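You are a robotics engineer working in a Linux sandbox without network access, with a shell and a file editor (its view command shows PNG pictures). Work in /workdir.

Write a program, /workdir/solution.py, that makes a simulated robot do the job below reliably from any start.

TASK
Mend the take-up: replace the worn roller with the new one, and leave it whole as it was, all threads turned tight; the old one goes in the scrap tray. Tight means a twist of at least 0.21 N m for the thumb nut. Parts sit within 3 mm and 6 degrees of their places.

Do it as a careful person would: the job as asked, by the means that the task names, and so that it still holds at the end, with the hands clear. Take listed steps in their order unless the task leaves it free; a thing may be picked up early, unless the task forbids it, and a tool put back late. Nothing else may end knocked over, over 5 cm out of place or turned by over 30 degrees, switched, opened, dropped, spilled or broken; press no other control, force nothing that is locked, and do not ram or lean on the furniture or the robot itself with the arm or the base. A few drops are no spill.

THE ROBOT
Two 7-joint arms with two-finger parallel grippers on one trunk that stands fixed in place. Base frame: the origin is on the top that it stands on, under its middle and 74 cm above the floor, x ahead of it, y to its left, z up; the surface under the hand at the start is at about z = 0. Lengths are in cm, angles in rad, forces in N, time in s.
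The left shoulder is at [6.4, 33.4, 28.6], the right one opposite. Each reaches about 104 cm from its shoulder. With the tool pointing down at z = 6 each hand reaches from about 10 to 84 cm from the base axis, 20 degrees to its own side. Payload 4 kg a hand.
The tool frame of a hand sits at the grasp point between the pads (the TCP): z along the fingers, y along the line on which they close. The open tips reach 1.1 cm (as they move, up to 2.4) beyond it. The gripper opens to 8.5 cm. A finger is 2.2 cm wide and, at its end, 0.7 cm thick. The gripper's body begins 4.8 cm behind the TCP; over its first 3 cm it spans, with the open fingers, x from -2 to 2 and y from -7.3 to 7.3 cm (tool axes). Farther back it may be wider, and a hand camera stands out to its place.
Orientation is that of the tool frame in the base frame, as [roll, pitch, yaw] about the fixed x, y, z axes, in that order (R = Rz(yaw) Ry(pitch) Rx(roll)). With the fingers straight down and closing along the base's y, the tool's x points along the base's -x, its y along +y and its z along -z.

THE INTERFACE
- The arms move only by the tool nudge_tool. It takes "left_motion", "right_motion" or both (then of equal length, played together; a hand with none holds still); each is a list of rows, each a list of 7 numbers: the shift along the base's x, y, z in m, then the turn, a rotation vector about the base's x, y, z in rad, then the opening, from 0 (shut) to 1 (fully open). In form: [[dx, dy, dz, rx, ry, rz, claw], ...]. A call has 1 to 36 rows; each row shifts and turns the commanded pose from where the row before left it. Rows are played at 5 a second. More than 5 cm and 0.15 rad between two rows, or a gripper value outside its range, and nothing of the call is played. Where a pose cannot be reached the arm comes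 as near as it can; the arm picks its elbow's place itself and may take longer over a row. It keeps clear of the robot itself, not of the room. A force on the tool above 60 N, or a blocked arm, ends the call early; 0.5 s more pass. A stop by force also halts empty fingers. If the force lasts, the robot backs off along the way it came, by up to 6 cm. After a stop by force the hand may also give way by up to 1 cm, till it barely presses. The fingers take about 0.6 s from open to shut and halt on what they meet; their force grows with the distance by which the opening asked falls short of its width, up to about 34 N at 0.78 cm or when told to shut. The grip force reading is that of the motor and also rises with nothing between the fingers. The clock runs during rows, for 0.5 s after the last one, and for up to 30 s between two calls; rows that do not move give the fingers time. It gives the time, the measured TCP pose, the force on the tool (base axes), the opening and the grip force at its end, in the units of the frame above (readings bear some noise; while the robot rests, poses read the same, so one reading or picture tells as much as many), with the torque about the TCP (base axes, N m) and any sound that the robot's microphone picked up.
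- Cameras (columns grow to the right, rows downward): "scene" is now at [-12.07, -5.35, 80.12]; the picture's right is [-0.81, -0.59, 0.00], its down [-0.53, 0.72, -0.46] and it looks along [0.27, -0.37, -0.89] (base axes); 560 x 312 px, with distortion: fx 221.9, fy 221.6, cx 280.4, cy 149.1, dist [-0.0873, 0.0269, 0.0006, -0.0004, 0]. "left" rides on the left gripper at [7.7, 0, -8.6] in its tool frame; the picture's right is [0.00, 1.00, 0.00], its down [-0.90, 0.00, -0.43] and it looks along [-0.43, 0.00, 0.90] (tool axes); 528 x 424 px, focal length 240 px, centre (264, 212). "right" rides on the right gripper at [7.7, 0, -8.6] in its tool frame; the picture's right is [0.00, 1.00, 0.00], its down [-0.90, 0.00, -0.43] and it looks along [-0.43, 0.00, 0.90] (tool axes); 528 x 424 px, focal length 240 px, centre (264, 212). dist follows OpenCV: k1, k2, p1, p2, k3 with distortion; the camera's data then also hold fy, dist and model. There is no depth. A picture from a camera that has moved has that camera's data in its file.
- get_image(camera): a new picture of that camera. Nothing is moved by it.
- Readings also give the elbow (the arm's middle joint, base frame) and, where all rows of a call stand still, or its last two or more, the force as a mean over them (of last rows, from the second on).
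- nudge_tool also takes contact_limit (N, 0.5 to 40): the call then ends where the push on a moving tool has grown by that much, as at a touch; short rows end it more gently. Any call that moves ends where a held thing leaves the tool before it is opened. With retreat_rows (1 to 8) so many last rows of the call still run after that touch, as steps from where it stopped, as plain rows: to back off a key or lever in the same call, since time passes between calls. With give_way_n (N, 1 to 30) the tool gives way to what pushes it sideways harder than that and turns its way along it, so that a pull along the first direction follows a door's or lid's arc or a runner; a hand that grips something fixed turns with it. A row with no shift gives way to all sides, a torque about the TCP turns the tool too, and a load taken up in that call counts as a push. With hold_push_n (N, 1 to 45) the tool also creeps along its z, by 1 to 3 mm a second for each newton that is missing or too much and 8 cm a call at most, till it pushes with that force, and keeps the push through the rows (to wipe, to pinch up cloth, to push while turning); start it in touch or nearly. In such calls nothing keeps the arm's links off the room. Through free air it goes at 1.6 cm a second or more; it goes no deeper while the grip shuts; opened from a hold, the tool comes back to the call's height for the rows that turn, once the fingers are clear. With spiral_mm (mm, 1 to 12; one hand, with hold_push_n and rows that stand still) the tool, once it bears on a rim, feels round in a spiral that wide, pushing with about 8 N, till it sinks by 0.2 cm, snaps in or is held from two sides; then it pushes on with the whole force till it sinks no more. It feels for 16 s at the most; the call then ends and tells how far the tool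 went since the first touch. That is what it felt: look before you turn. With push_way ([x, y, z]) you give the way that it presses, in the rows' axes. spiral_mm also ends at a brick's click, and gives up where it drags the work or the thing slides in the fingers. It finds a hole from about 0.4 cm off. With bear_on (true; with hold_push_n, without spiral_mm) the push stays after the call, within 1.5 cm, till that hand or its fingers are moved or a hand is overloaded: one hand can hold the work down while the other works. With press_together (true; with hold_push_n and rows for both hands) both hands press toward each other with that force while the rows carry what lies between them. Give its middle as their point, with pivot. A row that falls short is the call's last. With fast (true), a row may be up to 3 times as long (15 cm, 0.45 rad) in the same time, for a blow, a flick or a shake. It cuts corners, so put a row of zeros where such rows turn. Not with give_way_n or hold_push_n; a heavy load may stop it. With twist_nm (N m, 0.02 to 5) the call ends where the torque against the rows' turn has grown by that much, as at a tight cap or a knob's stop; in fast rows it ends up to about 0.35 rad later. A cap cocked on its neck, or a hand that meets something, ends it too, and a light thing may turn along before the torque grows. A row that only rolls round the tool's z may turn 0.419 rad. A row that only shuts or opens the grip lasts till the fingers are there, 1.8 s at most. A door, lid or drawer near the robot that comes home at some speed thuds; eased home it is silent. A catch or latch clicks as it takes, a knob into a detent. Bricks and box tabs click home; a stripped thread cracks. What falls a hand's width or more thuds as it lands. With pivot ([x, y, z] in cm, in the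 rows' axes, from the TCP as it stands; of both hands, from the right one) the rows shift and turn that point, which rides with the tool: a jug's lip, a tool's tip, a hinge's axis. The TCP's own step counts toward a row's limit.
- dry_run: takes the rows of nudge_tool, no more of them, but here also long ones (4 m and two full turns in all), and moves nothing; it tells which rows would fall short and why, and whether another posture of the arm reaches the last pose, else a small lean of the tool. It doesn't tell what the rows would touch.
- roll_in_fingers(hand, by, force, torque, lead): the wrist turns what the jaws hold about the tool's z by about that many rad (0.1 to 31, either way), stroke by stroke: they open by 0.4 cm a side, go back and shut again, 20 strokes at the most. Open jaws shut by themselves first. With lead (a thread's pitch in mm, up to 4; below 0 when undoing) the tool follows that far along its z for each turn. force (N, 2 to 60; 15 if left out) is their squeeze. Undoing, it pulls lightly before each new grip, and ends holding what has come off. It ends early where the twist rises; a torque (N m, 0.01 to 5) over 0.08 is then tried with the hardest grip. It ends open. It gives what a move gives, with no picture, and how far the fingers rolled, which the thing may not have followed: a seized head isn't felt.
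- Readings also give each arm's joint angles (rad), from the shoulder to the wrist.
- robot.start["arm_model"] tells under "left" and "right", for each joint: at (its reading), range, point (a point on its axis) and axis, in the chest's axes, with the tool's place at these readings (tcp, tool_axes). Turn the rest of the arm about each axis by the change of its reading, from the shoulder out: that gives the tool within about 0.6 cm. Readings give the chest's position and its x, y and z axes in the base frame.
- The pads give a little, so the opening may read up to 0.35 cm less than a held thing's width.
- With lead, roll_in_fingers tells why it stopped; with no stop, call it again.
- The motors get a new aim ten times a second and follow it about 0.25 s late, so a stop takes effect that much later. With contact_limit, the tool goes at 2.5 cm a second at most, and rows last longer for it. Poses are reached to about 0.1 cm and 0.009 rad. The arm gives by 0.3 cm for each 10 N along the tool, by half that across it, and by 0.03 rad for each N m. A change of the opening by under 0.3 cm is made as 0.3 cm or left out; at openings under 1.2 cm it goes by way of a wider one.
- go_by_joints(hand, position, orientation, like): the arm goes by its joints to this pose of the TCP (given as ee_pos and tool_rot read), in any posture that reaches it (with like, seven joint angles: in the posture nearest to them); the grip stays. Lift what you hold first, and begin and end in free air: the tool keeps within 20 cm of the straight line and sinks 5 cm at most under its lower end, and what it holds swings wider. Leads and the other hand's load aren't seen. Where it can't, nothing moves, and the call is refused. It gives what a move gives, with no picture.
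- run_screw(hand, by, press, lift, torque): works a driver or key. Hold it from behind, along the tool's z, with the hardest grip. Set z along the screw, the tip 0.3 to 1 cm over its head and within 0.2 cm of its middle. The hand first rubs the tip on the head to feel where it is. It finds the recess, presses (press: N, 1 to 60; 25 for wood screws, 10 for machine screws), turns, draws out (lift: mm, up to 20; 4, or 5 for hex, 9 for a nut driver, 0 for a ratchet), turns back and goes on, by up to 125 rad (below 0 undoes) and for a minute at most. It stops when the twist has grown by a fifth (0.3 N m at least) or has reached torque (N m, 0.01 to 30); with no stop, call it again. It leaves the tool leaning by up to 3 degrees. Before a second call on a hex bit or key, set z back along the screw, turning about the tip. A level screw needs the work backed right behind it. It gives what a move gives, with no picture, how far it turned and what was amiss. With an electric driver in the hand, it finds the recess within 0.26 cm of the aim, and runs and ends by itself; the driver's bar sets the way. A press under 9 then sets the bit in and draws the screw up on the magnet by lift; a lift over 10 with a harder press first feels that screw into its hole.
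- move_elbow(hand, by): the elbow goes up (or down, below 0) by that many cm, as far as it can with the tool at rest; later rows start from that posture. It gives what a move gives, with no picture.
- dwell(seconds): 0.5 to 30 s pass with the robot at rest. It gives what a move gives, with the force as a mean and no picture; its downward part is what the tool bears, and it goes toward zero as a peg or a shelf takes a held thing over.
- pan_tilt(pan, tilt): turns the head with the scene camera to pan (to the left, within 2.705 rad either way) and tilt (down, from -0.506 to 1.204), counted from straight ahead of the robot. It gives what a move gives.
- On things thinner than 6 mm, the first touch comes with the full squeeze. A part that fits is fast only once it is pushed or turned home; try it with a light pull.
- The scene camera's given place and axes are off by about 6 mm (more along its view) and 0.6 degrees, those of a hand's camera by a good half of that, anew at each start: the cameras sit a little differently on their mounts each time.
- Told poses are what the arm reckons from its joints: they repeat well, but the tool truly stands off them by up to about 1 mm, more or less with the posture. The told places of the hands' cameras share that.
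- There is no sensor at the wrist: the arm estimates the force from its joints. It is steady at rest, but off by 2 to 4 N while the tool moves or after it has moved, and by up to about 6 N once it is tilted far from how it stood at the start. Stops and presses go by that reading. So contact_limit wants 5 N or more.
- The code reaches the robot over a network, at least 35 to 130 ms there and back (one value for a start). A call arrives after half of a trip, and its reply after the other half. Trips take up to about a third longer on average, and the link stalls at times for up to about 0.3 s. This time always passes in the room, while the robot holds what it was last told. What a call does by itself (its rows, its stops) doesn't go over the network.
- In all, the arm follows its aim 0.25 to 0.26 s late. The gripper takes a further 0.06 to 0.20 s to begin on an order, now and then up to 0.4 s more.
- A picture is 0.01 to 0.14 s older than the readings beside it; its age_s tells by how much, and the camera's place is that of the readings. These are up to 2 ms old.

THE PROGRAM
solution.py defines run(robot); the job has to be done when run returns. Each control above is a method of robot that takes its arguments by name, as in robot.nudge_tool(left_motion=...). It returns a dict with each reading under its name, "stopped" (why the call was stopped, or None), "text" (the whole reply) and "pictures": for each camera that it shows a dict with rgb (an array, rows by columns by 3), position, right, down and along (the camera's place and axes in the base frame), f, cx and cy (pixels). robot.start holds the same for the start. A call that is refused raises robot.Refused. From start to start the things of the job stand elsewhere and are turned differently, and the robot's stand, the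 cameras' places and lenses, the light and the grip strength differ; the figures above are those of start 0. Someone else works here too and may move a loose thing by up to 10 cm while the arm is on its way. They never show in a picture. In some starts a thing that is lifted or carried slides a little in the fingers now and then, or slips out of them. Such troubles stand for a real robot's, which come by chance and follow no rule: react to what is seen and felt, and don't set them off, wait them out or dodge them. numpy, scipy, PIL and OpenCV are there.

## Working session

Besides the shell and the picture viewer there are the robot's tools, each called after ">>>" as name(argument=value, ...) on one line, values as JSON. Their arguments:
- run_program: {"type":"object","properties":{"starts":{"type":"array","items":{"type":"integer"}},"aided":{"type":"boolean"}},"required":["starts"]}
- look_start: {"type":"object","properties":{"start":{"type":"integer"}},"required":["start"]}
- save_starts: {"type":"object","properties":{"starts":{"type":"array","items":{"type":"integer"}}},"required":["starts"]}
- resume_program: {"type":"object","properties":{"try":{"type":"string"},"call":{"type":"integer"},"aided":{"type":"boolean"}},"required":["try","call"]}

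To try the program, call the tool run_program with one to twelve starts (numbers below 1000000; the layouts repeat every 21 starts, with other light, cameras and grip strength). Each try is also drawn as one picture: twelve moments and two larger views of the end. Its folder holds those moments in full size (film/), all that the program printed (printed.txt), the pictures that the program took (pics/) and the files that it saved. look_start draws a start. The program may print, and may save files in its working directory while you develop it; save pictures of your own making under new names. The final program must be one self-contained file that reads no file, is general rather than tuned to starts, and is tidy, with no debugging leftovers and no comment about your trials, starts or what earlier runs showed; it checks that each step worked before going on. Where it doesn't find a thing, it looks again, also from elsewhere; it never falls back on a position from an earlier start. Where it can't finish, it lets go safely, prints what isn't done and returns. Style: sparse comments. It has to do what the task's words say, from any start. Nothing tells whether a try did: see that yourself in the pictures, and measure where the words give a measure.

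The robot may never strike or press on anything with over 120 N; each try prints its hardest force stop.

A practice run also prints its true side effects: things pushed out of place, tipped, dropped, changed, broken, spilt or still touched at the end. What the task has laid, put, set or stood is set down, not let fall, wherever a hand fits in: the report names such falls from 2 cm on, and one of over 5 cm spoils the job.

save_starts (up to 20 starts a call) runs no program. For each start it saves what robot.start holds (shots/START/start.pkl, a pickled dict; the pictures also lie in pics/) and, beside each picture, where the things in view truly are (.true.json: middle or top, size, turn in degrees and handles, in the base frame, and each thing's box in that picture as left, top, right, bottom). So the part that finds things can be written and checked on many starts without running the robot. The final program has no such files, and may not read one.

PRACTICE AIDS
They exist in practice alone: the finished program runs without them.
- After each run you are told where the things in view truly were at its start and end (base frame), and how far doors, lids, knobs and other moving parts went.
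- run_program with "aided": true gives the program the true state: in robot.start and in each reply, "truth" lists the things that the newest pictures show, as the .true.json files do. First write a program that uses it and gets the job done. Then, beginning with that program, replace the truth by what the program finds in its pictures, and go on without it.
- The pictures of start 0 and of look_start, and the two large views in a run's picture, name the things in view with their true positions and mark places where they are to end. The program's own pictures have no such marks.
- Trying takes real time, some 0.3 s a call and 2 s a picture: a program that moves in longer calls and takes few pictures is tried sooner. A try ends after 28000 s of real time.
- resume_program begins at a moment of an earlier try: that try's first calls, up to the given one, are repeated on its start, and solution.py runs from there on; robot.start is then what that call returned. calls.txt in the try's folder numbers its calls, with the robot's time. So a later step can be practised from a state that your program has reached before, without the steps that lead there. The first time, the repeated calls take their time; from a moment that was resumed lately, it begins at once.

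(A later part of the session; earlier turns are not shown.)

```bash
cd /workdir && cat src/f_job.py
```

```text
# ---------------------------------------------------------------- the job

class Goal:
    """Poses where a part may go: in a base thing's frame, or on the bare bench."""

    def __init__(self, poses, base=None, costs=0.0):
        self.poses, self.base = np.array(poses).reshape(-1, 4, 4), base
        self.costs = np.zeros(len(self.poses)) + costs

    @property
    def where(self):
        return self.poses if self.base is None else self.base.T @ self.poses


class Job(Cell):
    def __init__(self, robot):
        super().__init__(robot)
        self.worker, self.taken = None, []

    # ---- choosing arms, grasps and places

    def stand_off(self, part, base):
        """How far the open hand backs away from a part to look at it."""
        return 8.0 if base is not self.frame else max(8.0, 16.5 - part.seat[2, 3])

    def leaning(self, arm, part, tools, base):
        """The cost of the hand's lean at each of these tool poses; inf where it is too much."""
        tilt = np.arccos(np.clip(-tools[:, 2, 2], -1, 1))
        cost = 6 * tilt + 6 * np.abs(tools[:, 2, 1]) + 30 * np.maximum(tilt - 0.45, 0) * (base is self.frame)
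        good = (tilt < 1) & (np.abs(tools[:, 2, 1]) < 0.45)
        over_bench = arm.clearance(tools[good], [], part.width) + 0.4 * (part is arm.load)
        good[good] = over_bench > (0.55 if base is self.tray else 0.15)
        return np.where(good, cost, np.inf)

    def effort(self, arm, part, tools, base, shut=False):
        """How awkward it is to hold a part at each of these tool poses; inf where it cannot be done."""
        back = pose(-UP * self.stand_off(part, base))
        cost = self.leaning(arm, part, tools, base)
        good = cost < np.inf
        slack = np.minimum(arm.posture(tools[good])[2], arm.posture(tools[good] @ back)[2])
        cost[good] += 0.4 * np.maximum(3 - slack, 0)
        good[good] = slack + 0.35 * (part is arm.load) > 0
        lifted = [p for p in self.parts if base is self.frame and p.holder is base and p.T[2, 3] > part.seat[2, 3] + 2]
        obstacles = self.obstacles(arm, part, *lifted, at_rest=True)
        room = np.minimum(*[arm.clearance(T[good], obstacles, 0 if shut else part.width + 2.2, table=False)
                            for T in (tools, tools @ back)])
        cost[good] += 1.5 * np.maximum(2.5 - room, 0) + 30 * np.maximum(0.8 - room, 0) * (base is None)
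        good[good] = room + 0.4 * (part is arm.load) > (0.3 if base else 0.1)
        failures = sum(np.linalg.norm((tools - T)[:, :3] * (1, 1, 1, 0.15), axis=(1, 2)) < 0.6 for T in arm.failed)
        return np.where(good & (failures < 3), cost + 4 * failures, np.inf)

    def room(self, part):
        """A measure of how far points are from all other things."""
        return functools.partial(distances, members=self.fixtures + self.wall + self.placed(part), within=7)

    def cramped(self):
        """For each place, how much of the bench round it lies in narrow gaps between tall things."""
        tall = self.fixtures + [(self.frame.shape, self.frame.T)]
        gaps = np.sort([distances(GROUND + 9 * UP, [member], 12) for member in tall], 0)
        return cv2.blur(np.float32((gaps[0] > 0) & (gaps[0] + gaps[1] < 13)), (19, 19))

    def free_places(self, part, attitudes=None):
        """Bare places on the bench: those that are near, roomy and far from its edge cost least."""
        margins, room = self.bench_margins(), self.room(part)
        places = GROUND[::2, ::2][margins[::2, ::2] > 4]
        places = places[(room(places + UP) > 3) & (np.linalg.norm(places - self.frame.T[:3, 3], axis=1) < 42)]
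        turns = [flat(0, 0, 0, yaw) @ rest for rest in attitudes or [part.rest] for yaw in np.arange(12) * np.pi / 6]
        T = np.tile(turns, (len(places), 1, 1))
        T[:, :3, 3] += np.repeat(places, len(turns), 0)
        T = self.rng.permutation(T)[:9000]
        outline = carry(T, part.outline)
        free, edge = room(outline).min(1), look_up(margins, outline).min(1)
        way = np.linalg.norm(T[:, :2, 3] - part.where[:2, 3], axis=1)
        cost = 0.12 * way + 0.4 * np.maximum(4.5 - free, 0) ** 2 + 0.12 * np.maximum(11 - edge, 0) ** 2
        cost += 25 * look_up(self.cramped(), outline).mean(1)
        good = (free > 1.6) & (edge > 3)
        return Goal(T[good], costs=cost[good] + self.crowding(part, T[good]))

    def crowding(self, part, poses):
        """The cost of lying on or near the places that are booked for other parts or proved to be taken."""
        booked = [(other.shape, other.booked) for other in self.parts if other.booked is not None and other is not part]
        free = [shape.distance(carry(inv(T), carry(poses, part.outline)), 0).min(1) for shape, T in booked + self.taken]
        return sum(np.maximum(4.5 - room, 0) ** 2 for room in free)

    def best_grasps(self, arm, part, start, end, count):
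        """Grasps that suit one of the start's poses and one of the end's attitudes, and their costs."""
        if not (len(start.poses) and len(end.poses)):
            return []
        some = np.argsort(start.costs + self.rng.uniform(0, 6, len(start.costs)))[:30]
        cost = np.min([start.costs[i] + self.effort(arm, part, start.where[i] @ part.grasps, start.base)
                       for i in some], 0) + part.grasp_costs * (1 + (end.base is self.frame))
        attitudes = end.where[np.unique(end.where[:, 2].round(2) + 0.0, axis=0, return_index=True)[1]]
        both = cost + np.min([self.leaning(arm, part, T @ part.grasps, end.base) for T in attitudes], 0)
        return [(part.grasps[i], cost[i]) for i in np.argsort(both)[:count] if both[i] < np.inf]

    def moves(self, part, start, end, count=20):
        """For each of the end's poses the easiest way between it and the start: cost, arm and grasp."""
        cost, ways = np.full(len(end.poses), np.inf), np.empty(len(end.poses), object)
        for arm in [self.worker] if self.frame in (start.base, end.base) else self.arms:
            for grasp, first in self.best_grasps(arm, part, start, end, count):
                total = first + end.costs + 3 * (arm is not self.worker)
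                useful = total < np.minimum(cost, cost.min() + 15)
                total[useful] += self.effort(arm, part, end.where[useful] @ grasp, end.base)
                for i in np.flatnonzero(useful & (total < cost)):
                    cost[i], ways[i] = total[i], (arm, grasp)
        return cost, ways

    def plan(self, part, goal):
        """Arm, grasp and goal of the next move: straight there, or to a place for changing the grasp."""
        here = Goal(part.T, part.holder)
        cost, ways = self.moves(part, here, goal, 60 if goal.base else 20)
        if (goal.base or part.topples) and cost.min(initial=np.inf) > 14:
            stops = self.free_places(part, part.lying(part.topples))
            stops.costs, first_ways = self.moves(part, here, stops)
            total = self.moves(part, goal, stops)[0]
            if total.min(initial=np.inf) < cost.min(initial=np.inf) - 4:
                cost, ways, goal = total, first_ways, stops
        if cost.min(initial=np.inf) == np.inf:
            return None, None, None
        return *ways[cost.argmin()], Goal(goal.poses[cost.argmin()], goal.base)

    def plan_push(self, part):
        """Arm, tool pose and stroke for pushing a part into the open, and over if it stands on edge."""
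        middle, bulk = part.where[:3, 3], carry(part.where, part.bulk)
        room, margins = self.room(part), self.bench_margins()
        height = max(bulk[np.linalg.norm((bulk - middle)[:, :2], axis=1) < 3.1, 2].max() - 1, 0.5)
        tools = np.array([tool_pose(height * UP, yaw, pitch) @ pose(-tip_reach(0) * UP)
                          for yaw in np.arange(16) * np.pi / 8 for pitch in (0, -0.3, 0.3, -0.6, 0.6, -0.9, 0.9)])
        options = [(-np.inf, None)]
        for way, length in itertools.product(np.insert(ring(1, 24), 2, 0, axis=1), (6, 3)):
            free = np.array([room(bulk + share * length * way).min() for share in (0, 0.3, 0.6, 1)])
            edge = look_up(margins, bulk + length * way).min()
            holds = pose(length * way) @ part.where @ part.grasps
            after = min(self.effort(arm, part, holds, None).min() for arm in self.arms)
            cost = (min(after, self.rng.uniform(20, 26)) + 0.12 * max(11 - edge, 0) ** 2 - 0.5 * free.sum()
                    - 4 * abs(way @ part.where[:3, 2]) + 20 * max(min(free[0], 0.5) - free.min(), 0))
            line = middle - np.arange(2, 11, 0.25)[:, None] * way
            behind = line[(distances(line, [(part.shape, part.where)]) > 1.9).argmax()]
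            starts, stroke = flat(*behind[:2]) @ tools, (length + 1) * way
            for arm in self.arms:
                total = cost + sum(self.effort(arm, part, T, None, shut=True) for T in (starts, pose(stroke) @ starts))
                options.append((-total.min(), (arm, starts[total.argmin()], stroke)))
        plan = best(*options)[1]
        if plan is None or part.holder:
            raise Trouble(f"no arm can take the {part.name} where it has to go")
        return plan

    def book_places(self):
        """Share out the bench beforehand, so that no part takes the only place that suits another."""
        options, trials = {}, []
        for part in self.parts[1:]:
            places = self.free_places(part)
            cost = places.costs = self.moves(part, Goal(part.T, part.holder), places)[0]
            if part is self.worn:
                cost = np.minimum(self.moves(part, self.in_tray(part), places)[0], cost + 30)
            if (cost < np.inf).any():
                options[part] = places.poses[cost < np.inf], cost[cost < np.inf]
        for _ in range(60):
            total = 0.0
            for part in self.rng.permutation(list(options)):
                poses, cost = options[part]
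                cost = cost + self.crowding(part, poses)
                i = (cost + self.rng.uniform(0, 3, len(cost))).argmin()
                part.booked, total = poses[i], total + cost[i]
            trials.append((total, {part: part.booked for part in options}))
            for part in options:
                part.booked = None
        for part, place in min(trials, key=lambda trial: trial[0])[1].items():
            part.booked = place

    # ---- picking up and setting down

    def back_off(self, arm, by):
        arm.slide(arm.tool @ pose(-by * UP), 1.5)

    def withdraw(self, arm):
        """If the fingers are at a part, open them and back away from it."""
        part = min((p for p in self.parts if p.known), key=lambda p: gap(arm.tool, p.where), default=None)
        if part and gap(arm.tool, part.where) < 7.5:
            arm.set_opening(max(part.width + 2.2, arm.width))
            self.back_off(arm, self.stand_off(part, part.holder))

    def approach(self, arm, part, grasp, then=()):
        """Bring the open fingers round a part, checking on the way that the part is there."""
        self.take_turn(arm)
        arm.set_opening(part.width + 2.2)
        back = pose(-UP * self.stand_off(part, part.holder))
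        if not arm.go(part.where @ grasp @ back, [part.where @ G for G in (grasp, *then)]):
            raise Setback(f"the {arm.side} arm cannot get at the {part.name}")
        start = arm.tool
        for distance in (3.5, 0):
            shot = self.shoot(arm)
            seen = all(self.still_there(thing, shot) for thing in (part.holder, part) if thing)
            if seen:
                tool = part.where @ grasp
                arm.settle(tool @ pose(-gap(arm.tool, tool) * UP), 0.1)
                tool = tool @ pose(-distance * UP)
                arm.slide(tool, 0.45, contact_limit=7)
            if not seen or gap(arm.tool, tool) > 0.4:
                arm.failed.append(start @ inv(back))
                arm.slide(start, 1.5)
                raise Setback(f"the fingers met something on their way to the {part.name}" if seen
                              else f"the {part.name} is not where it was")

    def grip(self, arm, part, then=(), **options):
        arm.play(arm.closing(0) + list(then), **options)
        if abs(arm.width - part.width) > 0.45:
            raise Setback(f"the fingers missed the {part.name}")

    def clear_height(self, part, base):
        """The height of a part's middle at which it is free of what it rests in."""
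        return (STUD_TOP + 1.5 if base is self.frame else 5.0 if base else 2.5) - part.shape.low[2]

    def lift(self, arm, part):
        """Lift the gripped part clear; False, with the part left in its place, if it holds fast."""
        base, start, where = part.holder, arm.tool, part.where
        part.put(where, arm)
        part.T[1, 3], arm.load = 0, part
        limit = 6 if part in self.nuts else 14
        rise = max(self.clear_height(part, base) - where[2, 3], 2)
        while rise < 15 and distances(carry(raised(where, rise), part.bulk), self.placed(part)).min() < 0.8:
            rise += 1
        top = raised(start, rise)
        if arm.slide(raised(start, 0.9), 0.15, contact_limit=limit) and arm.slide(top, 0.5, contact_limit=limit + 4):
            return True
        arm.slide(start, 0.3, contact_limit=10)
        arm.let_go().put(where, base)
        return False

    def aim(self, arm, part, goal):
        """Look at the held part and at what it goes into; returns the tool pose that puts it there."""
        shot = self.shoot(arm)
        if not self.track(part, shot, FAIR) and goal.base is self.frame:
            raise Setback(f"it does not show how the {part.name} sits in the fingers")
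        if goal.base and not (self.track(goal.base, shot) or self.spot(goal.base, [shot], goal.base.T[:3, 3], 14)):
            raise Setback(f"the {goal.base.name} is not where it was")
        tool = goal.where[0] @ inv(part.T)
        if goal.base and self.effort(arm, part, tool[None], goal.base)[0] == np.inf:
            raise Setback(f"the {part.name} sits badly in the fingers")
        return tool

    def set_down(self, arm, part, goal):
        """Carry the held part to its goal, lower it there until it rests and let go."""
        seated, height = goal.base is self.frame, goal.where[0][2, 3]
        tool = goal.where[0] @ inv(part.T)
        for _ in range(3):
            if not arm.go(raised(tool, max(self.clear_height(part, goal.base) - height, 2)), [tool]):
                raise Setback(f"the {arm.side} arm cannot bring the {part.name} to its place")
            tool, before = self.aim(arm, part, goal), tool
            if gap(tool, before) < 1.5:
                break
        over = part.entry + 0.5 - height if seated else 0.8
        for attempt in range(6 if seated else 1):
            arm.slide(raised(tool, over), 1.0, contact_limit=10)
            if seated:
                tool = self.aim(arm, part, goal)
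                tool[:2, 3] += 0.05 * np.sqrt(attempt) * np.array([np.cos(2.4 * attempt), np.sin(2.4 * attempt)])
                arm.settle(raised(tool, over))
            if self.lower(arm, tool, 0.3 if seated else 0.8):
                return self.release(arm, part, goal)
            arm.slide(raised(tool, over + 0.5 + 2 * (not seated)), 1.0)
        self.taken += [(part.shape, goal.where[0])] * (goal.base is None)
        raise Setback(f"the {part.name} did not go down into its place")

    def lower(self, arm, tool, leeway):
        """Lower until the part bears; True if it got as far as it should."""
        for limit in (6, 9):
            left = arm.tool[2, 3] - tool[2, 3]
            rows = np.r_[[-0.4] * int(max(left - 0.4, 0) / 0.4), [-0.12] * 10]
            if limit == 6 and left > 2:
                rows = np.r_[[-0.2] * 8, rows[4:]]
            arm.play([[0, 0, z / 100, 0, 0, 0, arm.claw] for z in rows], contact_limit=limit)
            if arm.tool[2, 3] - tool[2, 3] < leeway:
                return True
        return False

    def release(self, arm, part, goal):
        """Open, back away and check that the part stays."""
        arm.let_go().put(goal.where[0] if goal.base is self.frame else part.where, goal.base)
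        arm.set_opening(part.width + 1.6)
        self.back_off(arm, self.stand_off(part, goal.base))
        shot = self.shoot(arm)
        if not all(self.still_there(thing, shot) for thing in (goal.base, part) if thing):
            raise Setback(f"the {part.name} did not stay where it was put")

    def push(self, part):
        """Shove a part that no grasp suits with the tips of the shut fingers."""
        arm, tool, stroke = self.plan_push(part)
        back = pose(-8 * UP)
        self.take_turn(arm)
        arm.set_opening(0)
        if not arm.go(tool @ back, [tool, pose(stroke) @ tool]):
            raise Setback(f"the {arm.side} arm cannot get at the {part.name}")
        if arm.slide(tool, 0.4, contact_limit=7):
            arm.slide(pose(stroke) @ tool, 0.4, contact_limit=10)
        shift = (arm.tool - tool)[:3, 3] * (1, 1, 0)
        part.put(pose(0.85 * shift) @ part.where)
        arm.slide(pose(0.85 * shift) @ tool @ back, 1.0)
        self.hunt(part, self.shoot(arm))

    def put_aside(self, arm):
        """Set the held part down flat, or else as it hangs in an upright hand."""
        part = arm.load
        for _ in range(5):
            hanging = tool_pose((0, 0, 0), 0) @ part.T
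            lowest = min(carry(hanging, part.shape.corners)[:, 2].min(), -tip_reach(part.width))
            for attitudes in part.lying(part.topples), [pose((hanging[2, 3] - lowest) * UP, rotvec(hanging))]:
                places = self.free_places(part, attitudes)
                cost = places.costs + self.effort(arm, part, places.poses @ inv(part.T), None)
                if cost.min(initial=np.inf) < np.inf:
                    break
            else:
                break
            try:
                return self.set_down(arm, part, Goal(places.poses[cost.argmin()]))
            except Setback:
                if not arm.load:
                    raise
        raise Trouble(f"there is no place to put the {part.name}")

    def recover(self, part):
        """After a setback: empty the hands, and make sure where the part and its holder are."""
        for arm in self.arms:
            if arm.load:
                return self.put_aside(arm)
            self.withdraw(arm)
        shot = self.shoot(min(self.arms, key=lambda a: gap(a.tool, part.where)))
        if part.holder and not self.track(part.holder, shot):
            self.find(part.holder, [shot])
        if not self.still_there(part, shot):
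            self.hunt(part, shot)

    def lies_well(self, part):
        return self.room(part)(carry(part.T, part.bulk)).min() > 1

    def move(self, part, target):
        """Bring a part to the goal that `target` gives, by way of the bench if need be."""
        for _ in range(9):
            goal = target(part)
            if part.holder is goal.base and (goal.base or self.lies_well(part)):
                return
            if part.topples:
                goal = self.free_places(part, part.lying(part.topples - 1))
            for spare in (0, 3, 6):
                self.assume_wall(part, spare)
                arm, grasp, stop = self.plan(part, goal)
                if arm:
                    break
            else:
                self.push(part)
                continue
            self.approach(arm, part, grasp)
            self.grip(arm, part)
            if not self.lift(arm, part):
                raise Setback(f"the {part.name} is stuck")
            self.set_down(arm, part, stop)
        raise Trouble(f"the {part.name} could not be brought to its place")

    def in_tray(self, part):
        poses = [flat(x, 0, 0.4, yaw) @ part.rest for x in (0, -1.5, 1.5) for yaw in (0, np.pi)]
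        return Goal(poses, self.tray, [abs(T[0, 3]) for T in poses])

    def in_frame(self, part):
        if part in self.nuts:
            return Goal([part.slot @ flat(0, 0, 0, a) for a in np.arange(12) * np.pi / 6], self.frame)
        return Goal([part.seat, part.seat @ flat(0, 0, 0, np.pi)], self.frame, (0, 8))

    # ---- turning the nuts

    def take_nut(self, nut, sense):
        """Put the open fingers round a nut on its stud; returns the stroke that they can turn it by.

        A stroke is a whole number of the nut's lobes and a half, so that it shows if the nut follows.
        """
        arm, step = self.worker, nut.period / 6
        grasps = np.array([inv(nut.where) @ tool_pose(nut.where[:3, 3] + 1.7 * UP, i * step) for i in range(48)])
        cost = self.effort(arm, nut, nut.where @ grasps, self.frame)
        for count in (21, 15, 9, 3):
            worst = np.max([np.roll(cost, -sense * i) for i in range(count + 1)], 0)
            if worst.min() < (3 if count > 9 else np.inf):
                first, *then = grasps[(worst.argmin() + sense * np.arange(0, count + 1, 3)) % 48]
                self.approach(arm, nut, first, then)
                return sense * count * step
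        raise Trouble(f"there is no room to turn the {nut.name}")

    def turn_nut(self, nut, stroke, **options):
        """One stroke with the fingers shut, following the thread; returns how far they turned."""
        def rise(angle):
            return float(np.clip(nut.proud + PITCH * angle / (2 * np.pi), 0, THREAD) - nut.proud)

        arm, before = self.worker, heading(self.worker.tool)
        self.grip(arm, nut, arm.turning(stroke, rise(stroke), claw=0), **options)
        turned = wrap(heading(arm.tool) - before) if self.reading["stopped"] else stroke
        nut.T = raised(nut.T, rise(turned))
        return turned

    def swing_back(self, nut, turned):
        arm = self.worker
        opening = arm.closing(nut.width + 1.2)
        arm.play(opening + arm.turning(-turned, claw=opening[0][6]))

    def take_off(self, nut):
        if nut.holder is not self.frame:
            return self.move(nut, self.free_places)
        stroke = self.take_nut(nut, 1)
        for _ in range(int(2 * np.pi * (THREAD / PITCH + 2) / stroke)):
            turned = self.turn_nut(nut, stroke)
            if nut.proud > THREAD - 0.001 and self.lift(self.worker, nut):
                return self.put_aside(self.worker)
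            self.swing_back(nut, turned)
        raise Setback(f"the {nut.name} does not come off")

    def run_down(self, nut, stroke):
        """Turn a nut down its thread; True once the twist rises well past what counts as tight."""
        for _ in range(int(2 * np.pi * (THREAD / PITCH + 3) / -stroke)):
            turned = self.turn_nut(nut, stroke, twist_nm=1.25 * TIGHT)
            tight = "torque" in (self.reading["stopped"] or "") and nut.proud < 0.25
            self.swing_back(nut, turned)
            if tight:
                return True
        return False

    def stands_fast(self, nut, stroke):
        """Turn on with the hardest grip; True once the nut is seen to stay on its seat as the fingers slip."""
        seen = []
        for _ in range(20):
            likeness, T = self.match(nut, self.shoot(self.worker))
            seen = seen[-2:] + [(heading(T), T[2, 3])] if likeness > FAINT else []
            if len(seen) == 3:
                yaws, heights = np.transpose(seen)
                if np.abs(wrap(np.diff(yaws), nut.period)).max() < 0.15:
                    return np.median(heights) < nut.seat[2, 3] + 0.35
            self.swing_back(nut, self.turn_nut(nut, stroke))
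        return False

    def screw_on(self, nut):
        self.move(nut, self.in_frame)
        stroke = self.take_nut(nut, -1)
        if not (self.run_down(nut, stroke) and self.stands_fast(nut, stroke)):
            self.worker.failed.append(self.worker.tool)
            raise Setback(f"the {nut.name} does not get tight")
        self.back_off(self.worker, 8)

    # ---- from start to end

    def persist(self, action, part=None):
        """Do a step, and after each setback take stock and go on with it."""
        for arm in self.arms:
            arm.failed.clear()
        for attempt in range(10):
            try:
                if part is None:
                    return action()
                if attempt:
                    self.recover(part)
                action(part)
                part.booked = None
                return None
            except Setback as setback:
                print(f"Trying again: {setback}.")
        raise Trouble("the step went wrong too often")

    def prepare(self):
        self.worker = max(self.arms, key=lambda arm: np.linalg.norm((arm.shoulder - self.frame.T[:3, 3])[:2]))
        if not self.calibrate(self.worker, self.frame):
            raise Setback("there is no clear view of the take-up")
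        self.calibrate(self.other(self.worker), self.tray)
        self.book_places()

    def steps(self):
        def to(target):
            return lambda part: self.move(part, target)

        yield "find the things", self.survey
        yield "take a close look at them", functools.partial(self.persist, self.prepare)
        for text, action, parts in [("take off the {}", self.take_off, self.nuts),
                                    ("take out the {}", to(self.free_places), [self.bar, self.steel]),
                                    ("put the {} in the scrap tray", to(self.in_tray), [self.worn]),
                                    ("put in the {}", to(self.in_frame), [self.new, self.steel, self.bar]),
                                    ("screw the {} on tight", self.screw_on, self.nuts[::-1])]:
            for part in parts:
                yield text.format(part.name), functools.partial(self.persist, action, part)

    def stand_down(self, arm):
        """Empty a hand and take it clear."""
        with contextlib.suppress(Trouble):
            if arm.load:
                self.put_aside(arm)
        if arm.load:
            arm.slide(raised(arm.tool, -arm.tool[2, 3]), 0.5, contact_limit=6)
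            arm.let_go()
        self.withdraw(arm)
        arm.go(arm.rest)


def run(robot):
    job = Job(robot)
    steps = list(job.steps())
    try:
        while steps:
            steps[0][1]()
            steps.pop(0)
        print("The take-up is mended.")
    except (Trouble, robot.Refused) as trouble:
        print(f"Stopped: {trouble}. Not done: {'; '.join(name for name, _ in steps)}.")
    for arm in job.arms:
        try:
            job.stand_down(arm)
        except (Trouble, robot.Refused) as trouble:
            print(f"The {arm.side} arm did not get back to its rest: {trouble}.")
```

```bash
cd /workdir && cat src/b_models.py; cat dev/build.sh dev/lg.sh dev/debug.py dev/ed.py
```

```text
# ---------------------------------------------------------------- what things look like

STUD_X, STUD_TOP, POST_TOP, PITCH, THREAD = 7.5, 12.9, 10.1, 0.15, 0.9
TIGHT = 0.21  # N m


def frame_shape():
    solids = [box((-10, 10), (-5.47, 5.47), (0, 1.57), "green")]
    for s in (-1, 1):
        post = [corners((s * 6.6, s * 8.4), (-3, 3), (1.57, 9.1)),
                corners((s * 6.83, s * 8.4), (-3, 3), (POST_TOP,))]
        solids += [Solid(np.vstack(post), "green"),
                   rod(2, (POST_TOP, STUD_TOP - 0.05), 0.37, None, (s * STUD_X, 0, 0))]
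        for t in (-1, 1):
            lip = [corners((s * 5.55, s * 6.6), (t * 2.15, t * 3), (1.57, 8.8)),
                   corners((s * 5.55, s * 6.6), (t * 2.45, t * 3), (9.75,))]
            solids.append(Solid(np.vstack(lip), "green"))
    return Shape(solids)


def roller_shape(colour):
    solids = [Solid(np.vstack([corners((s * 5.33, s * 6.55), (-2.11, 2.11), (-1.91, 1.91)),
                               corners((s * 5.33, s * 6.55), (-1.91, 1.91), (-2.11, 2.11))]), "cream")
              for s in (-1, 1)]
    if colour == "brown":
        solids += [rod(0, (s * 1.73, s * 4.95), 1.9, colour) for s in (-1, 1)]
        solids.append(rod(0, (-1.73, 1.73), 1.8, "cream"))
    else:
        solids.append(rod(0, (-4.95, 4.95), 1.9, colour))
    return Shape(solids)


def bar_shape():
    holes = [e for s in (-1, 1) for t in (-1, 1) for e in circle(s * STUD_X, 0, t * 0.6, 0.5, t)]
    return Shape([box((-9, 9), (-1.49, 1.49), (-0.6, 0.6), "yellow")], holes)


def nut_shape():
    star = ring(1.57 - 0.09 * np.cos(np.arange(48) * np.pi / 3), 48)
    outlines = rim(star, 1.1, 1) + rim(star, -0.28, -1) + circle(0, 0, 1.1, 0.45) + circle(0, 0, -1.1, 0.45, -1)
    walls = rim(ring(1.6, 16), 1.1, 1)
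    flanks = [(a, a - 1.38 * UP, n, m) for (a, _, _, n), (*_, m) in zip(walls[1:] + walls, walls)]
    outlines += 2 * flanks  # short as they are, they tell its tilt
    return Shape([rod(2, (-0.28, 1.1), 1.5, "dark", drawn=False), rod(2, (-1.1, -0.28), 0.8)],
                 outlines, spacing=0.15)


def tray_shape():
    foot, top = corners((-8.75, 8.75), (-4.75, 4.75), (0,)), corners((-9.25, 9.25), (-5.25, 5.25), (2.8,))
    walls = [np.vstack([foot[side], top[side]]) for side in ([0, 1], [2, 3], [0, 2], [1, 3])]
    solids = [Solid(np.vstack([w, w - 0.4 * np.sign(w) * (1, 1, 0)]), "red", drawn=False) for w in walls]
    return Shape(solids + [box((-8.7, 8.7), (-4.7, 4.7), (0, 0.4), "red", drawn=False)],
                 rim(rounded(9.25, 5.25, 1), 2.8, 1) + rim(rounded(8.75, 4.75, 1), 0, -1))


def leaflet_shape():
    """A card that leans on its strut, with the three boldest of its figures."""
    card = pose((0, -9.65, 0), (np.radians(63.1), 0, 0))
    sheet = carry(card, corners((-21, 21), (0, 29.7), (0,)))
    figures = [((-18.5, -11.5), (16.5, 21.5)), ((-8.5, 3.5), (3, 10)), ((6, 19.3), (3, 10.5))]
    solids = [Solid(carry(card, corners(x, y, (0, 0.02))), "ink", drawn=False) for x, y in figures]
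    solids += [Solid(carry(card, corners((8.5, 17), (5.3, 8), (0, 0.04))), "yellow", drawn=False),
               Solid(np.vstack([sheet, corners((-21, 21), (9.65,), (0,))]), drawn=False)]
    return Shape(solids, loop(sheet[[0, 2, 3, 1]], card[:3, 2]), spacing=1.0)


def mast_shape():
    return Shape([rod(2, (0, 9), 5.2, at=(-1, 0, 0), drawn=False, sides=12),
                  box((-13, 8.4), (-3.2, 3.2), (8.8, 12.8), drawn=False),
                  limb(np.array([-1.5, 0, 12.6]), np.array([-15.5, 0, 73]), 2.6)])


def tip_reach(width):
    """How far the finger tips stand beyond the TCP at this opening."""
    return 1.1 + 5.3 * (np.sqrt(1 - (width / 11.43 - 0.085) ** 2) - 0.752)


@functools.lru_cache(None)
def gripper_shape(width):
    w, tip = width / 2, tip_reach(width)
    palm = [corners((-1.6, 1.6), (-3.3, 3.3), (-5.2,)), np.insert(ring(3.9, 12), 2, -8.0, axis=1)]
    solids = [Solid(np.vstack(palm), drawn=False)]
    for s in (-1, 1):
        link = [(w + 0.1, tip - 3.9), (w + 1.3, tip - 3.0), (w + 3.2, tip - 4.3), (6.3, -8), (0.6, -8)]
        solids += [box((-1.15, 1.15), (s * w, s * (w + 1.2)), (tip - 3.9, tip), drawn=False),
                   Solid([(x, s * y, z) for x in (-1.95, 1.95) for y, z in link], drawn=False)]
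    return Shape(solids)


def hand_balls(width):
    """The hand, its camera and the wrist as balls: x, y, z, radius in the tool frame."""
    w, tip = width / 2, tip_reach(width)
    balls = [(0, 0, -9, 4.0), (0, 0, -13, 4.5), (0, 0, -18, 4.6), (0, 0, -24, 4.8), (0, 0, -31, 5.5),
             (7.6, 0, -9.8, 1.7), (-4.2, 0, -8.8, 1.6), (-4.2, 0, -11, 1.6)]
    for s in (-1, 1):
        balls += [(x, s * (w + 0.4), tip - back, 0.4 + 0.1 * (back > 1))
                  for x in (-0.7, 0.7) for back in (0.4, 1.5, 2.6)]
        balls += [(0, s * (w + 1.7), tip - 4.9, 1.7), (-0.7, s * 5.3, -7, 1.9), (0.7, s * 5.3, -7, 1.9)]
    return np.array(balls)


DOWN = np.diag([1.0, -1.0, -1.0])


def tool_pose(at, yaw, pitch=0.0):
    """Fingers down and the camera toward yaw; pitch lifts the camera's side."""
    T = flat(*at, yaw)
    T[:3, :3] = T[:3, :3] @ DOWN
    return T @ pose(turn=(0, pitch, 0))


def grasps(yaws, leans, pitches, backs, shifts=(0,), height=0.0):
    """Tool poses in a part's frame (angles in degrees), and the cost of each one's poorer hold."""
    options = list(itertools.product(np.radians(yaws), np.radians(leans), np.radians(pitches), backs, shifts))
    poses = [pose((shift, 0, height), (lean, 0, 0)) @ tool_pose((0, 0, 0), yaw, pitch) @ pose(-back * UP)
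             for yaw, lean, pitch, back, shift in options]
    return np.array(poses), np.array([2 * (back - backs[0]) + 4 * abs(shift) for *_, back, shift in options])


class Thing:
    """A thing on the bench. Its pose T is in the base frame, or in its holder's if it has one."""

    def __init__(self, name, shape, period=np.pi, sides=UP[None]):
        self.name, self.shape, self.period = name, shape, period
        self.attitudes = np.array([pose(-(shape.corners @ up).min() * UP, onto(up, UP)) for up in sides])
        self.rest = self.attitudes[0]
        self.size = np.linalg.norm((shape.high - shape.low)[:2])
        self.spins = np.eye(4)[None]
        self.T = self.holder = None

    @property
    def where(self):
        return self.T if self.holder is None else self.holder.where @ self.T

    @property
    def known(self):
        return self.T is not None and (not isinstance(self.holder, Thing) or self.holder.known)

    @property
    def askew(self):
        return self.holder is None and not np.allclose(self.T, self.resting(self.T), atol=0.01)

    def put(self, where, holder=None):
        self.T, self.holder = where if holder is None else inv(holder.where) @ where, holder

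    def resting(self, T):
        """The nearest pose in which it lies on the bench with one of its sides up."""
        *up, height = max(self.attitudes[:, 2], key=lambda row: row[:3] @ T[2, :3])
        return pose((*T[:2, 3], height), rotvec(T @ pose(turn=onto(up, T[2, :3]))))


class Part(Thing):
    """A part of the take-up. Its middle is at the entry height when it meets the frame from above.

    It comes to rest there at its slot and is fast at its seat. It looks the same after each of its rolls.
    """

    tumbles = pose(turn=np.radians([(0, 0, 0), (45, 0, 0), (90, 0, 0), (180, 0, 0), (0, 90, 0)]))

    def __init__(self, name, shape, width, holds, seat, entry, rolls=1, period=np.pi, rim_sides=4):
        super().__init__(name, shape, period, np.vstack([UP, np.insert(ring(1, rim_sides), 2, 0, axis=1), -UP]))
        self.width, (self.grasps, self.grasp_costs), self.seat, self.entry = width, holds, seat, entry
        self.rolls = pose(turn=corners(np.arange(rolls) * 2 * np.pi / rolls, (0,), (0,)))
        counts = np.ceil((shape.high - shape.low) / 2.5).astype(int) + 1
        self.bulk = corners(*[np.linspace(*span) for span in zip(shape.low, shape.high, counts)])
        self.outline = self.bulk[self.bulk[:, 2] == shape.low[2]] * (1, 1, 0)
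        self.flesh = np.vstack([0.2 * s.middle + 0.8 * s.corners[::1 + len(s.corners) // 20]
                                for s in shape.solids if s.colour])
        self.looseness = 0.8 / np.sqrt((shape.high ** 2).sum() - shape.high ** 2)
        self.booked, self.slot = None, seat

    @property
    def topples(self):
        """By how many quarter turns it is from upright."""
        return round(1 - self.where[2, 2])

    @property
    def proud(self):
        """How far it stands above its seat."""
        return self.T[2, 3] - self.seat[2, 3]

    def lying(self, topples):
        return [rest for rest in self.attitudes if round(1 - rest[2, 2]) == topples]

    def upright(self, T):
        return max(T @ self.rolls, key=lambda same: same[2, 2])


def roller(name, colour, height):
    pitches = (0, -8, 8, -16, 16, -25, 25, -35, 35, -45, 45)
    holds = grasps((0, 180), (0, -12, 12, -24, 24), pitches, (1.3, 1.7), (0, -3.3, 3.3))
    return Part(name, roller_shape(colour), 3.75, holds, flat(0, 0, height), POST_TOP + 2.1, rolls=4)


def bridge_bar():
    holds = grasps((0, 180), (0,), (0, -12, 12, -24, 24, -36, 36), (2.0, 2.3, 2.6), (0, -3, 3, -6, 6))
    return Part("bridge bar", bar_shape(), 3.0, holds, flat(0, 0, POST_TOP + 0.6), STUD_TOP + 0.6, rolls=2)


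def thumb_nut(name, end):
    pitches = [s * p for p in (0, 20, 35, 45, 55, 90, 125, 135, 145, 180) for s in (-1, 1)][1:-1]
    holds = grasps(np.arange(16) * 22.5, (0,), pitches, (1.4, 1.8, 2.2, 2.6), height=0.35)
    seat = flat(end * STUD_X, 0, POST_TOP + 2.3)
    nut = Part(name, nut_shape(), 3.15, holds, seat, STUD_TOP + 1.1, period=np.pi / 4, rim_sides=16)
    nut.slot, nut.spins = raised(seat, THREAD), pose(turn=corners((0,), (0,), np.arange(6) * nut.period / 6))
    return nut
#!/bin/bash
cd /workdir; cat src/[a-f]_*.py "$@" > solution.py; python3 -m py_compile solution.py && rm -rf __pycache__
#!/bin/bash
# lg.sh NNN START [t0 t1]: short view of a run's log
f=/workdir/runs/$1_start$2/log.txt
awk -v t=${3:-0} -v u=${4:-1e9} '$1>=t && $1<=u' $f | grep -v " pic " | sed 's/stopped in row \([0-9]*\) ([a-z]* hand): the force on the tool changed.*/touch \1/; s/ tilt 0.0\/0//; s/thumb nut/nut/; s/, / /g; s/ True//; s/; the commanded pose is now[a-z ]*//; s/ -\?0.0 -\?0.0 -\?0.0\]$/]/' | uniq -f 1 | cut -c1-190


# ---- practice logging
import time as _time
_LOG = open("log.txt", "w")
_TL = open("truth.jsonl", "w")
_J = [None]
_TRUTH = [[]]
_print = print
def log(*a):
    _LOG.write("%6.1f " % _J[0].reading["time_s"] + " ".join(str(x) for x in a) + "\n"); _LOG.flush()
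def print(*a):
    log("PRINT", *a)
    if not str(a[0]).startswith(" "): _print("%.0f" % _J[0].reading["time_s"], *a)
def _r(v, n=2): return np.round(v, n).tolist()
def _err(t):
    key = {"take-up": "take-up frame", "leaflet": "take-up leaflet"}.get(t.name, "thumb nut" if "nut" in t.name else t.name)
    W = t.where
    c = [o for o in _TRUTH[0] if o["name"] == key and "centre" in o]
    if not c: return "at %s" % _r(W[:3, 3])
    o = min(c, key=lambda o: np.linalg.norm(np.array(o["centre"])[:2] - W[:2, 3]))
    d = W[:3, 3] - o["centre"]
    if not isinstance(t, Part): d[2] = W[2, 3]
    return "at %s err %s yaw %.1f tilt %.1f/%s" % (_r(W[:3, 3], 1), _r(d), np.degrees(wrap(heading(W) - np.radians(o["yaw"]), t.period)), np.degrees(np.arccos(np.clip(W[2, 2], -1, 1))), o.get("tilt"))
def _wrap(cls, name, after=None, before=None):
    f = getattr(cls, name)
    def g(self, *a, **k):
        if before: before(self, *a, **k)
        r = f(self, *a, **k)
        if after: after(self, r, *a, **k)
        return r
    setattr(cls, name, g)
_L = [0]
class _Spy:
    def __init__(s, r): s._r = r; s.start = _STATE['start'] if _STATE else r.start; s.Refused = r.Refused; _TRUTH[0] = r.start.get("truth", []); s.n = 0
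    def __getattr__(s, k):
        f = getattr(s._r, k)
        def g(**a):
            r = f(**a); s.n += 1
            if k == "get_image": _TRUTH[0] = r.get("truth", []); log("pic", s.n, a["camera"]); _TL.write(__import__("json").dumps(dict(t=r.get("time_s"), truth=_TRUTH[0], widths=[x.width for x in _J[0].arms])) + "\n"); _TL.flush()
            elif k == "dry_run":
                if "every row is in reach" not in r["text"]: log("dry", r["text"][22:140].replace("\n", " "))
            else:
                extra = [l for l in r["text"].split("\n") if not l.startswith(("left", "right", "chest", "head", "time_s", "stopped", "stops so"))]
                if r["stopped"] or extra or "out of reach" in r["text"]: log("call", s.n, (r["stopped"] or "")[:95], extra)
            return r
        return g
_init = Job.__init__
def _new_init(self, robot):
    _J[0] = self; _init(self, _Spy(robot))
Job.__init__ = _new_init
_wrap(Cell, "fit_loose", lambda s, r, *a, **k: _L.__setitem__(0, max(_L[0], r[0])))
_wrap(Cell, "match", lambda s, r, *a, **k: _L.__setitem__(0, r[0]))
_wrap(Cell, "spot", before=lambda s, *a: _L.__setitem__(0, 0))
_wrap(Cell, "track", lambda s, r, t, shot, *a: log(" track", t.name, r, "L%.2f" % _L[0], _err(t), "rel %s" % _r(np.r_[t.T[:3, 3], rotvec(t.T) * (t.holder is s.frame)]) if t.holder else ""))
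_wrap(Cell, "spot", lambda s, r, t, *a: log(" spot", t.name, r, "L%.2f" % _L[0], _err(t) if r else "", "ASKEW" if r and t.askew else "", t.holder.name if r and t.holder else ""))
_wrap(Cell, "traces", lambda s, r, t, shot, *a: log(" traces", ["%.2f %s %.1f" % (l, _r(T[:3, 3], 0), T[2, 2]) for l, T in r[:3]]))
_wrap(Cell, "hunt", lambda s, r, t, shot: log(" HUNT", t.name, _err(t), "ASKEW" if t.askew else "", t.holder.name if t.holder else ""))
_wrap(Cell, "calibrate", lambda s, r, arm, t: log("calibrated", r, arm.side, _r(arm.camera_fix[:3, 3]), _r(np.degrees(rotvec(arm.camera_fix))), _err(t)))
_wrap(Job, "plan_push", lambda s, r, p: log("PUSH call", s.robot.n, p.name, r[0].side, "tilt", _r(np.degrees(np.arccos(min(1, -r[1][2, 2]))), 0), _r(r[1][:3, 3], 1), _r(r[2], 1)))
_wrap(Job, "plan", lambda s, r, p, g: r[0] and log("PLAN call", s.robot.n, p.name, r[0].side, "tilt", _r(np.degrees(np.arccos(min(1, -(p.where @ r[1])[2, 2]))), 0), "to", _r(r[2].where[0][:3, 3], 1), r[2].base and r[2].base.name, p.topples or ""))
_wrap(Cell, "match", lambda s, r, t, shot: log(" yaw", "L%.2f" % r[0], round(np.degrees(wrap(heading(r[1]) - heading(s.frame.T), np.pi / 4))), "z", _r(r[1][2, 3]), [(o["yaw"], o["centre"][2]) for o in _TRUTH[0] if o["name"] == "thumb nut" and np.linalg.norm(o["centre"] - r[1][:3, 3]) < 3]) if __import__("sys")._getframe(2).f_code.co_name == "stands_fast" else None)
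_wrap(Job, "turn_nut", lambda s, r, n, st, **k: log(" twist", _r(s.worker.read("wrist_torque")[2], 3), _r(s.worker.read("gripper_force"), 0), _r(np.degrees(r), 0), _r(n.proud)) if n.proud < 0.03 or abs(r - st) > 0.01 else None)
_wrap(Job, "lower", lambda s, r, arm, tool, p: log(" lower", r, _r(arm.tool[:3, 3] - tool[:3, 3]), _r(arm.read("contact_force"), 1)))
_wrap(Job, "lift", lambda s, r, arm, p: log(" lift", r, arm.width, arm.read("gripper_force")))
_wrap(Job, "take_nut", lambda s, r, *a: log("NUT call", s.robot.n, "stroke", _r(np.degrees(r), 0)))
_wrap(Arm, "go", lambda s, r, goal, then=(): log(" go", s.side, r, _r(goal[:3, 3], 0), "off %.2f" % gap(s.tool, goal), "elbow", _r(s.read("elbow"), 0)) if not r or gap(s.tool, goal) > 0.3 else None)
_wrap(Arm, "untwist", lambda s, r: r and log("UNTWIST", s.side, _r(s.read("joint angles")), _r(s.tool[:3, 3], 0)))
_wrap(Arm, "retire", lambda s, r: log(" retire", s.side, r, _r(s.read("joint angles")), _r(s.read("elbow") - s.posture(s.tool[None])[0][0], 0)))
import pickle as _pickle
def _dump(j, name, step=None):
    idx = lambda o: None if o is None else (j.things + j.arms).index(o)
    d = dict(n=j.robot.n, step=step, reading={k: v for k, v in j.reading.items() if k not in ("pictures", "truth")},
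             start={k: ({c: {"position": p["position"]} for c, p in v.items()} if k == "pictures" else v) for k, v in j.robot.start.items() if k != "truth"},
             things=[{k: (idx(v) if k == "holder" else v) for k, v in vars(t).items() if k in ("T", "holder", "booked")} for t in j.things],
             arms=[dict(claw=a.claw, load=idx(a.load), camera_fix=a.camera_fix, rest=a.rest) for a in j.arms], worker=idx(j.worker), votes=np.float16(j.bench_votes))
    _pickle.dump(d, open(name, "wb"))
def _restore(j, d):
    obj = lambda i: None if i is None else (j.things + j.arms)[i]
    for t, v in zip(j.things, d["things"]): vars(t).update({k: x for k, x in v.items() if k != "grasp_costs"}); t.holder = obj(v["holder"])
    if j.leaflet.T is not None: j.assume_wall()
    for a, v in zip(j.arms, d["arms"]): vars(a).update(v); a.load = obj(v["load"])
    j.worker, j.bench_votes, j.reading = obj(d["worker"]), np.float32(d["votes"]), d["reading"]
_STATE = None
_steps = Job.steps
def _new_steps(self):
    if _STATE: _restore(self, _STATE); self.robot.n = _STATE["n"]
    for k, (name, f) in enumerate(_steps(self)):
        def g(k=k, name=name, f=f):
            log("STEP", k, name, "call", self.robot.n); _dump(self, "state%d.pkl" % k, k); f()
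        if not _STATE or k >= _STATE["step"]: yield name, g
Job.steps = _new_steps
_tinit = Trouble.__init__
def _new_tinit(self, *a):
    _tinit(self, *a); _dump(_J[0], "trouble%d.pkl" % _J[0].robot.n); log("TROUBLE call", _J[0].robot.n, *a)
Trouble.__init__ = _new_tinit
def sub(p,a,b,n=1):
    p='/workdir/'+p; s=open(p).read(); assert s.count(a)>=1,(p,a); assert n is None or s.count(a)==n,(p,a,s.count(a)); open(p,'w').write(s.replace(a,b))
def between(p,a,b,new):
    p='/workdir/'+p; s=open(p).read(); i=s.index(a); k=s.index(b,i); open(p,'w').write(s[:i]+new+s[k:])
A,B,C,D,E,F='src/a_geometry.py','src/b_models.py','src/c_vision.py','src/d_arm.py','src/e_cell.py','src/f_job.py'
G='dev/debug.py'
```

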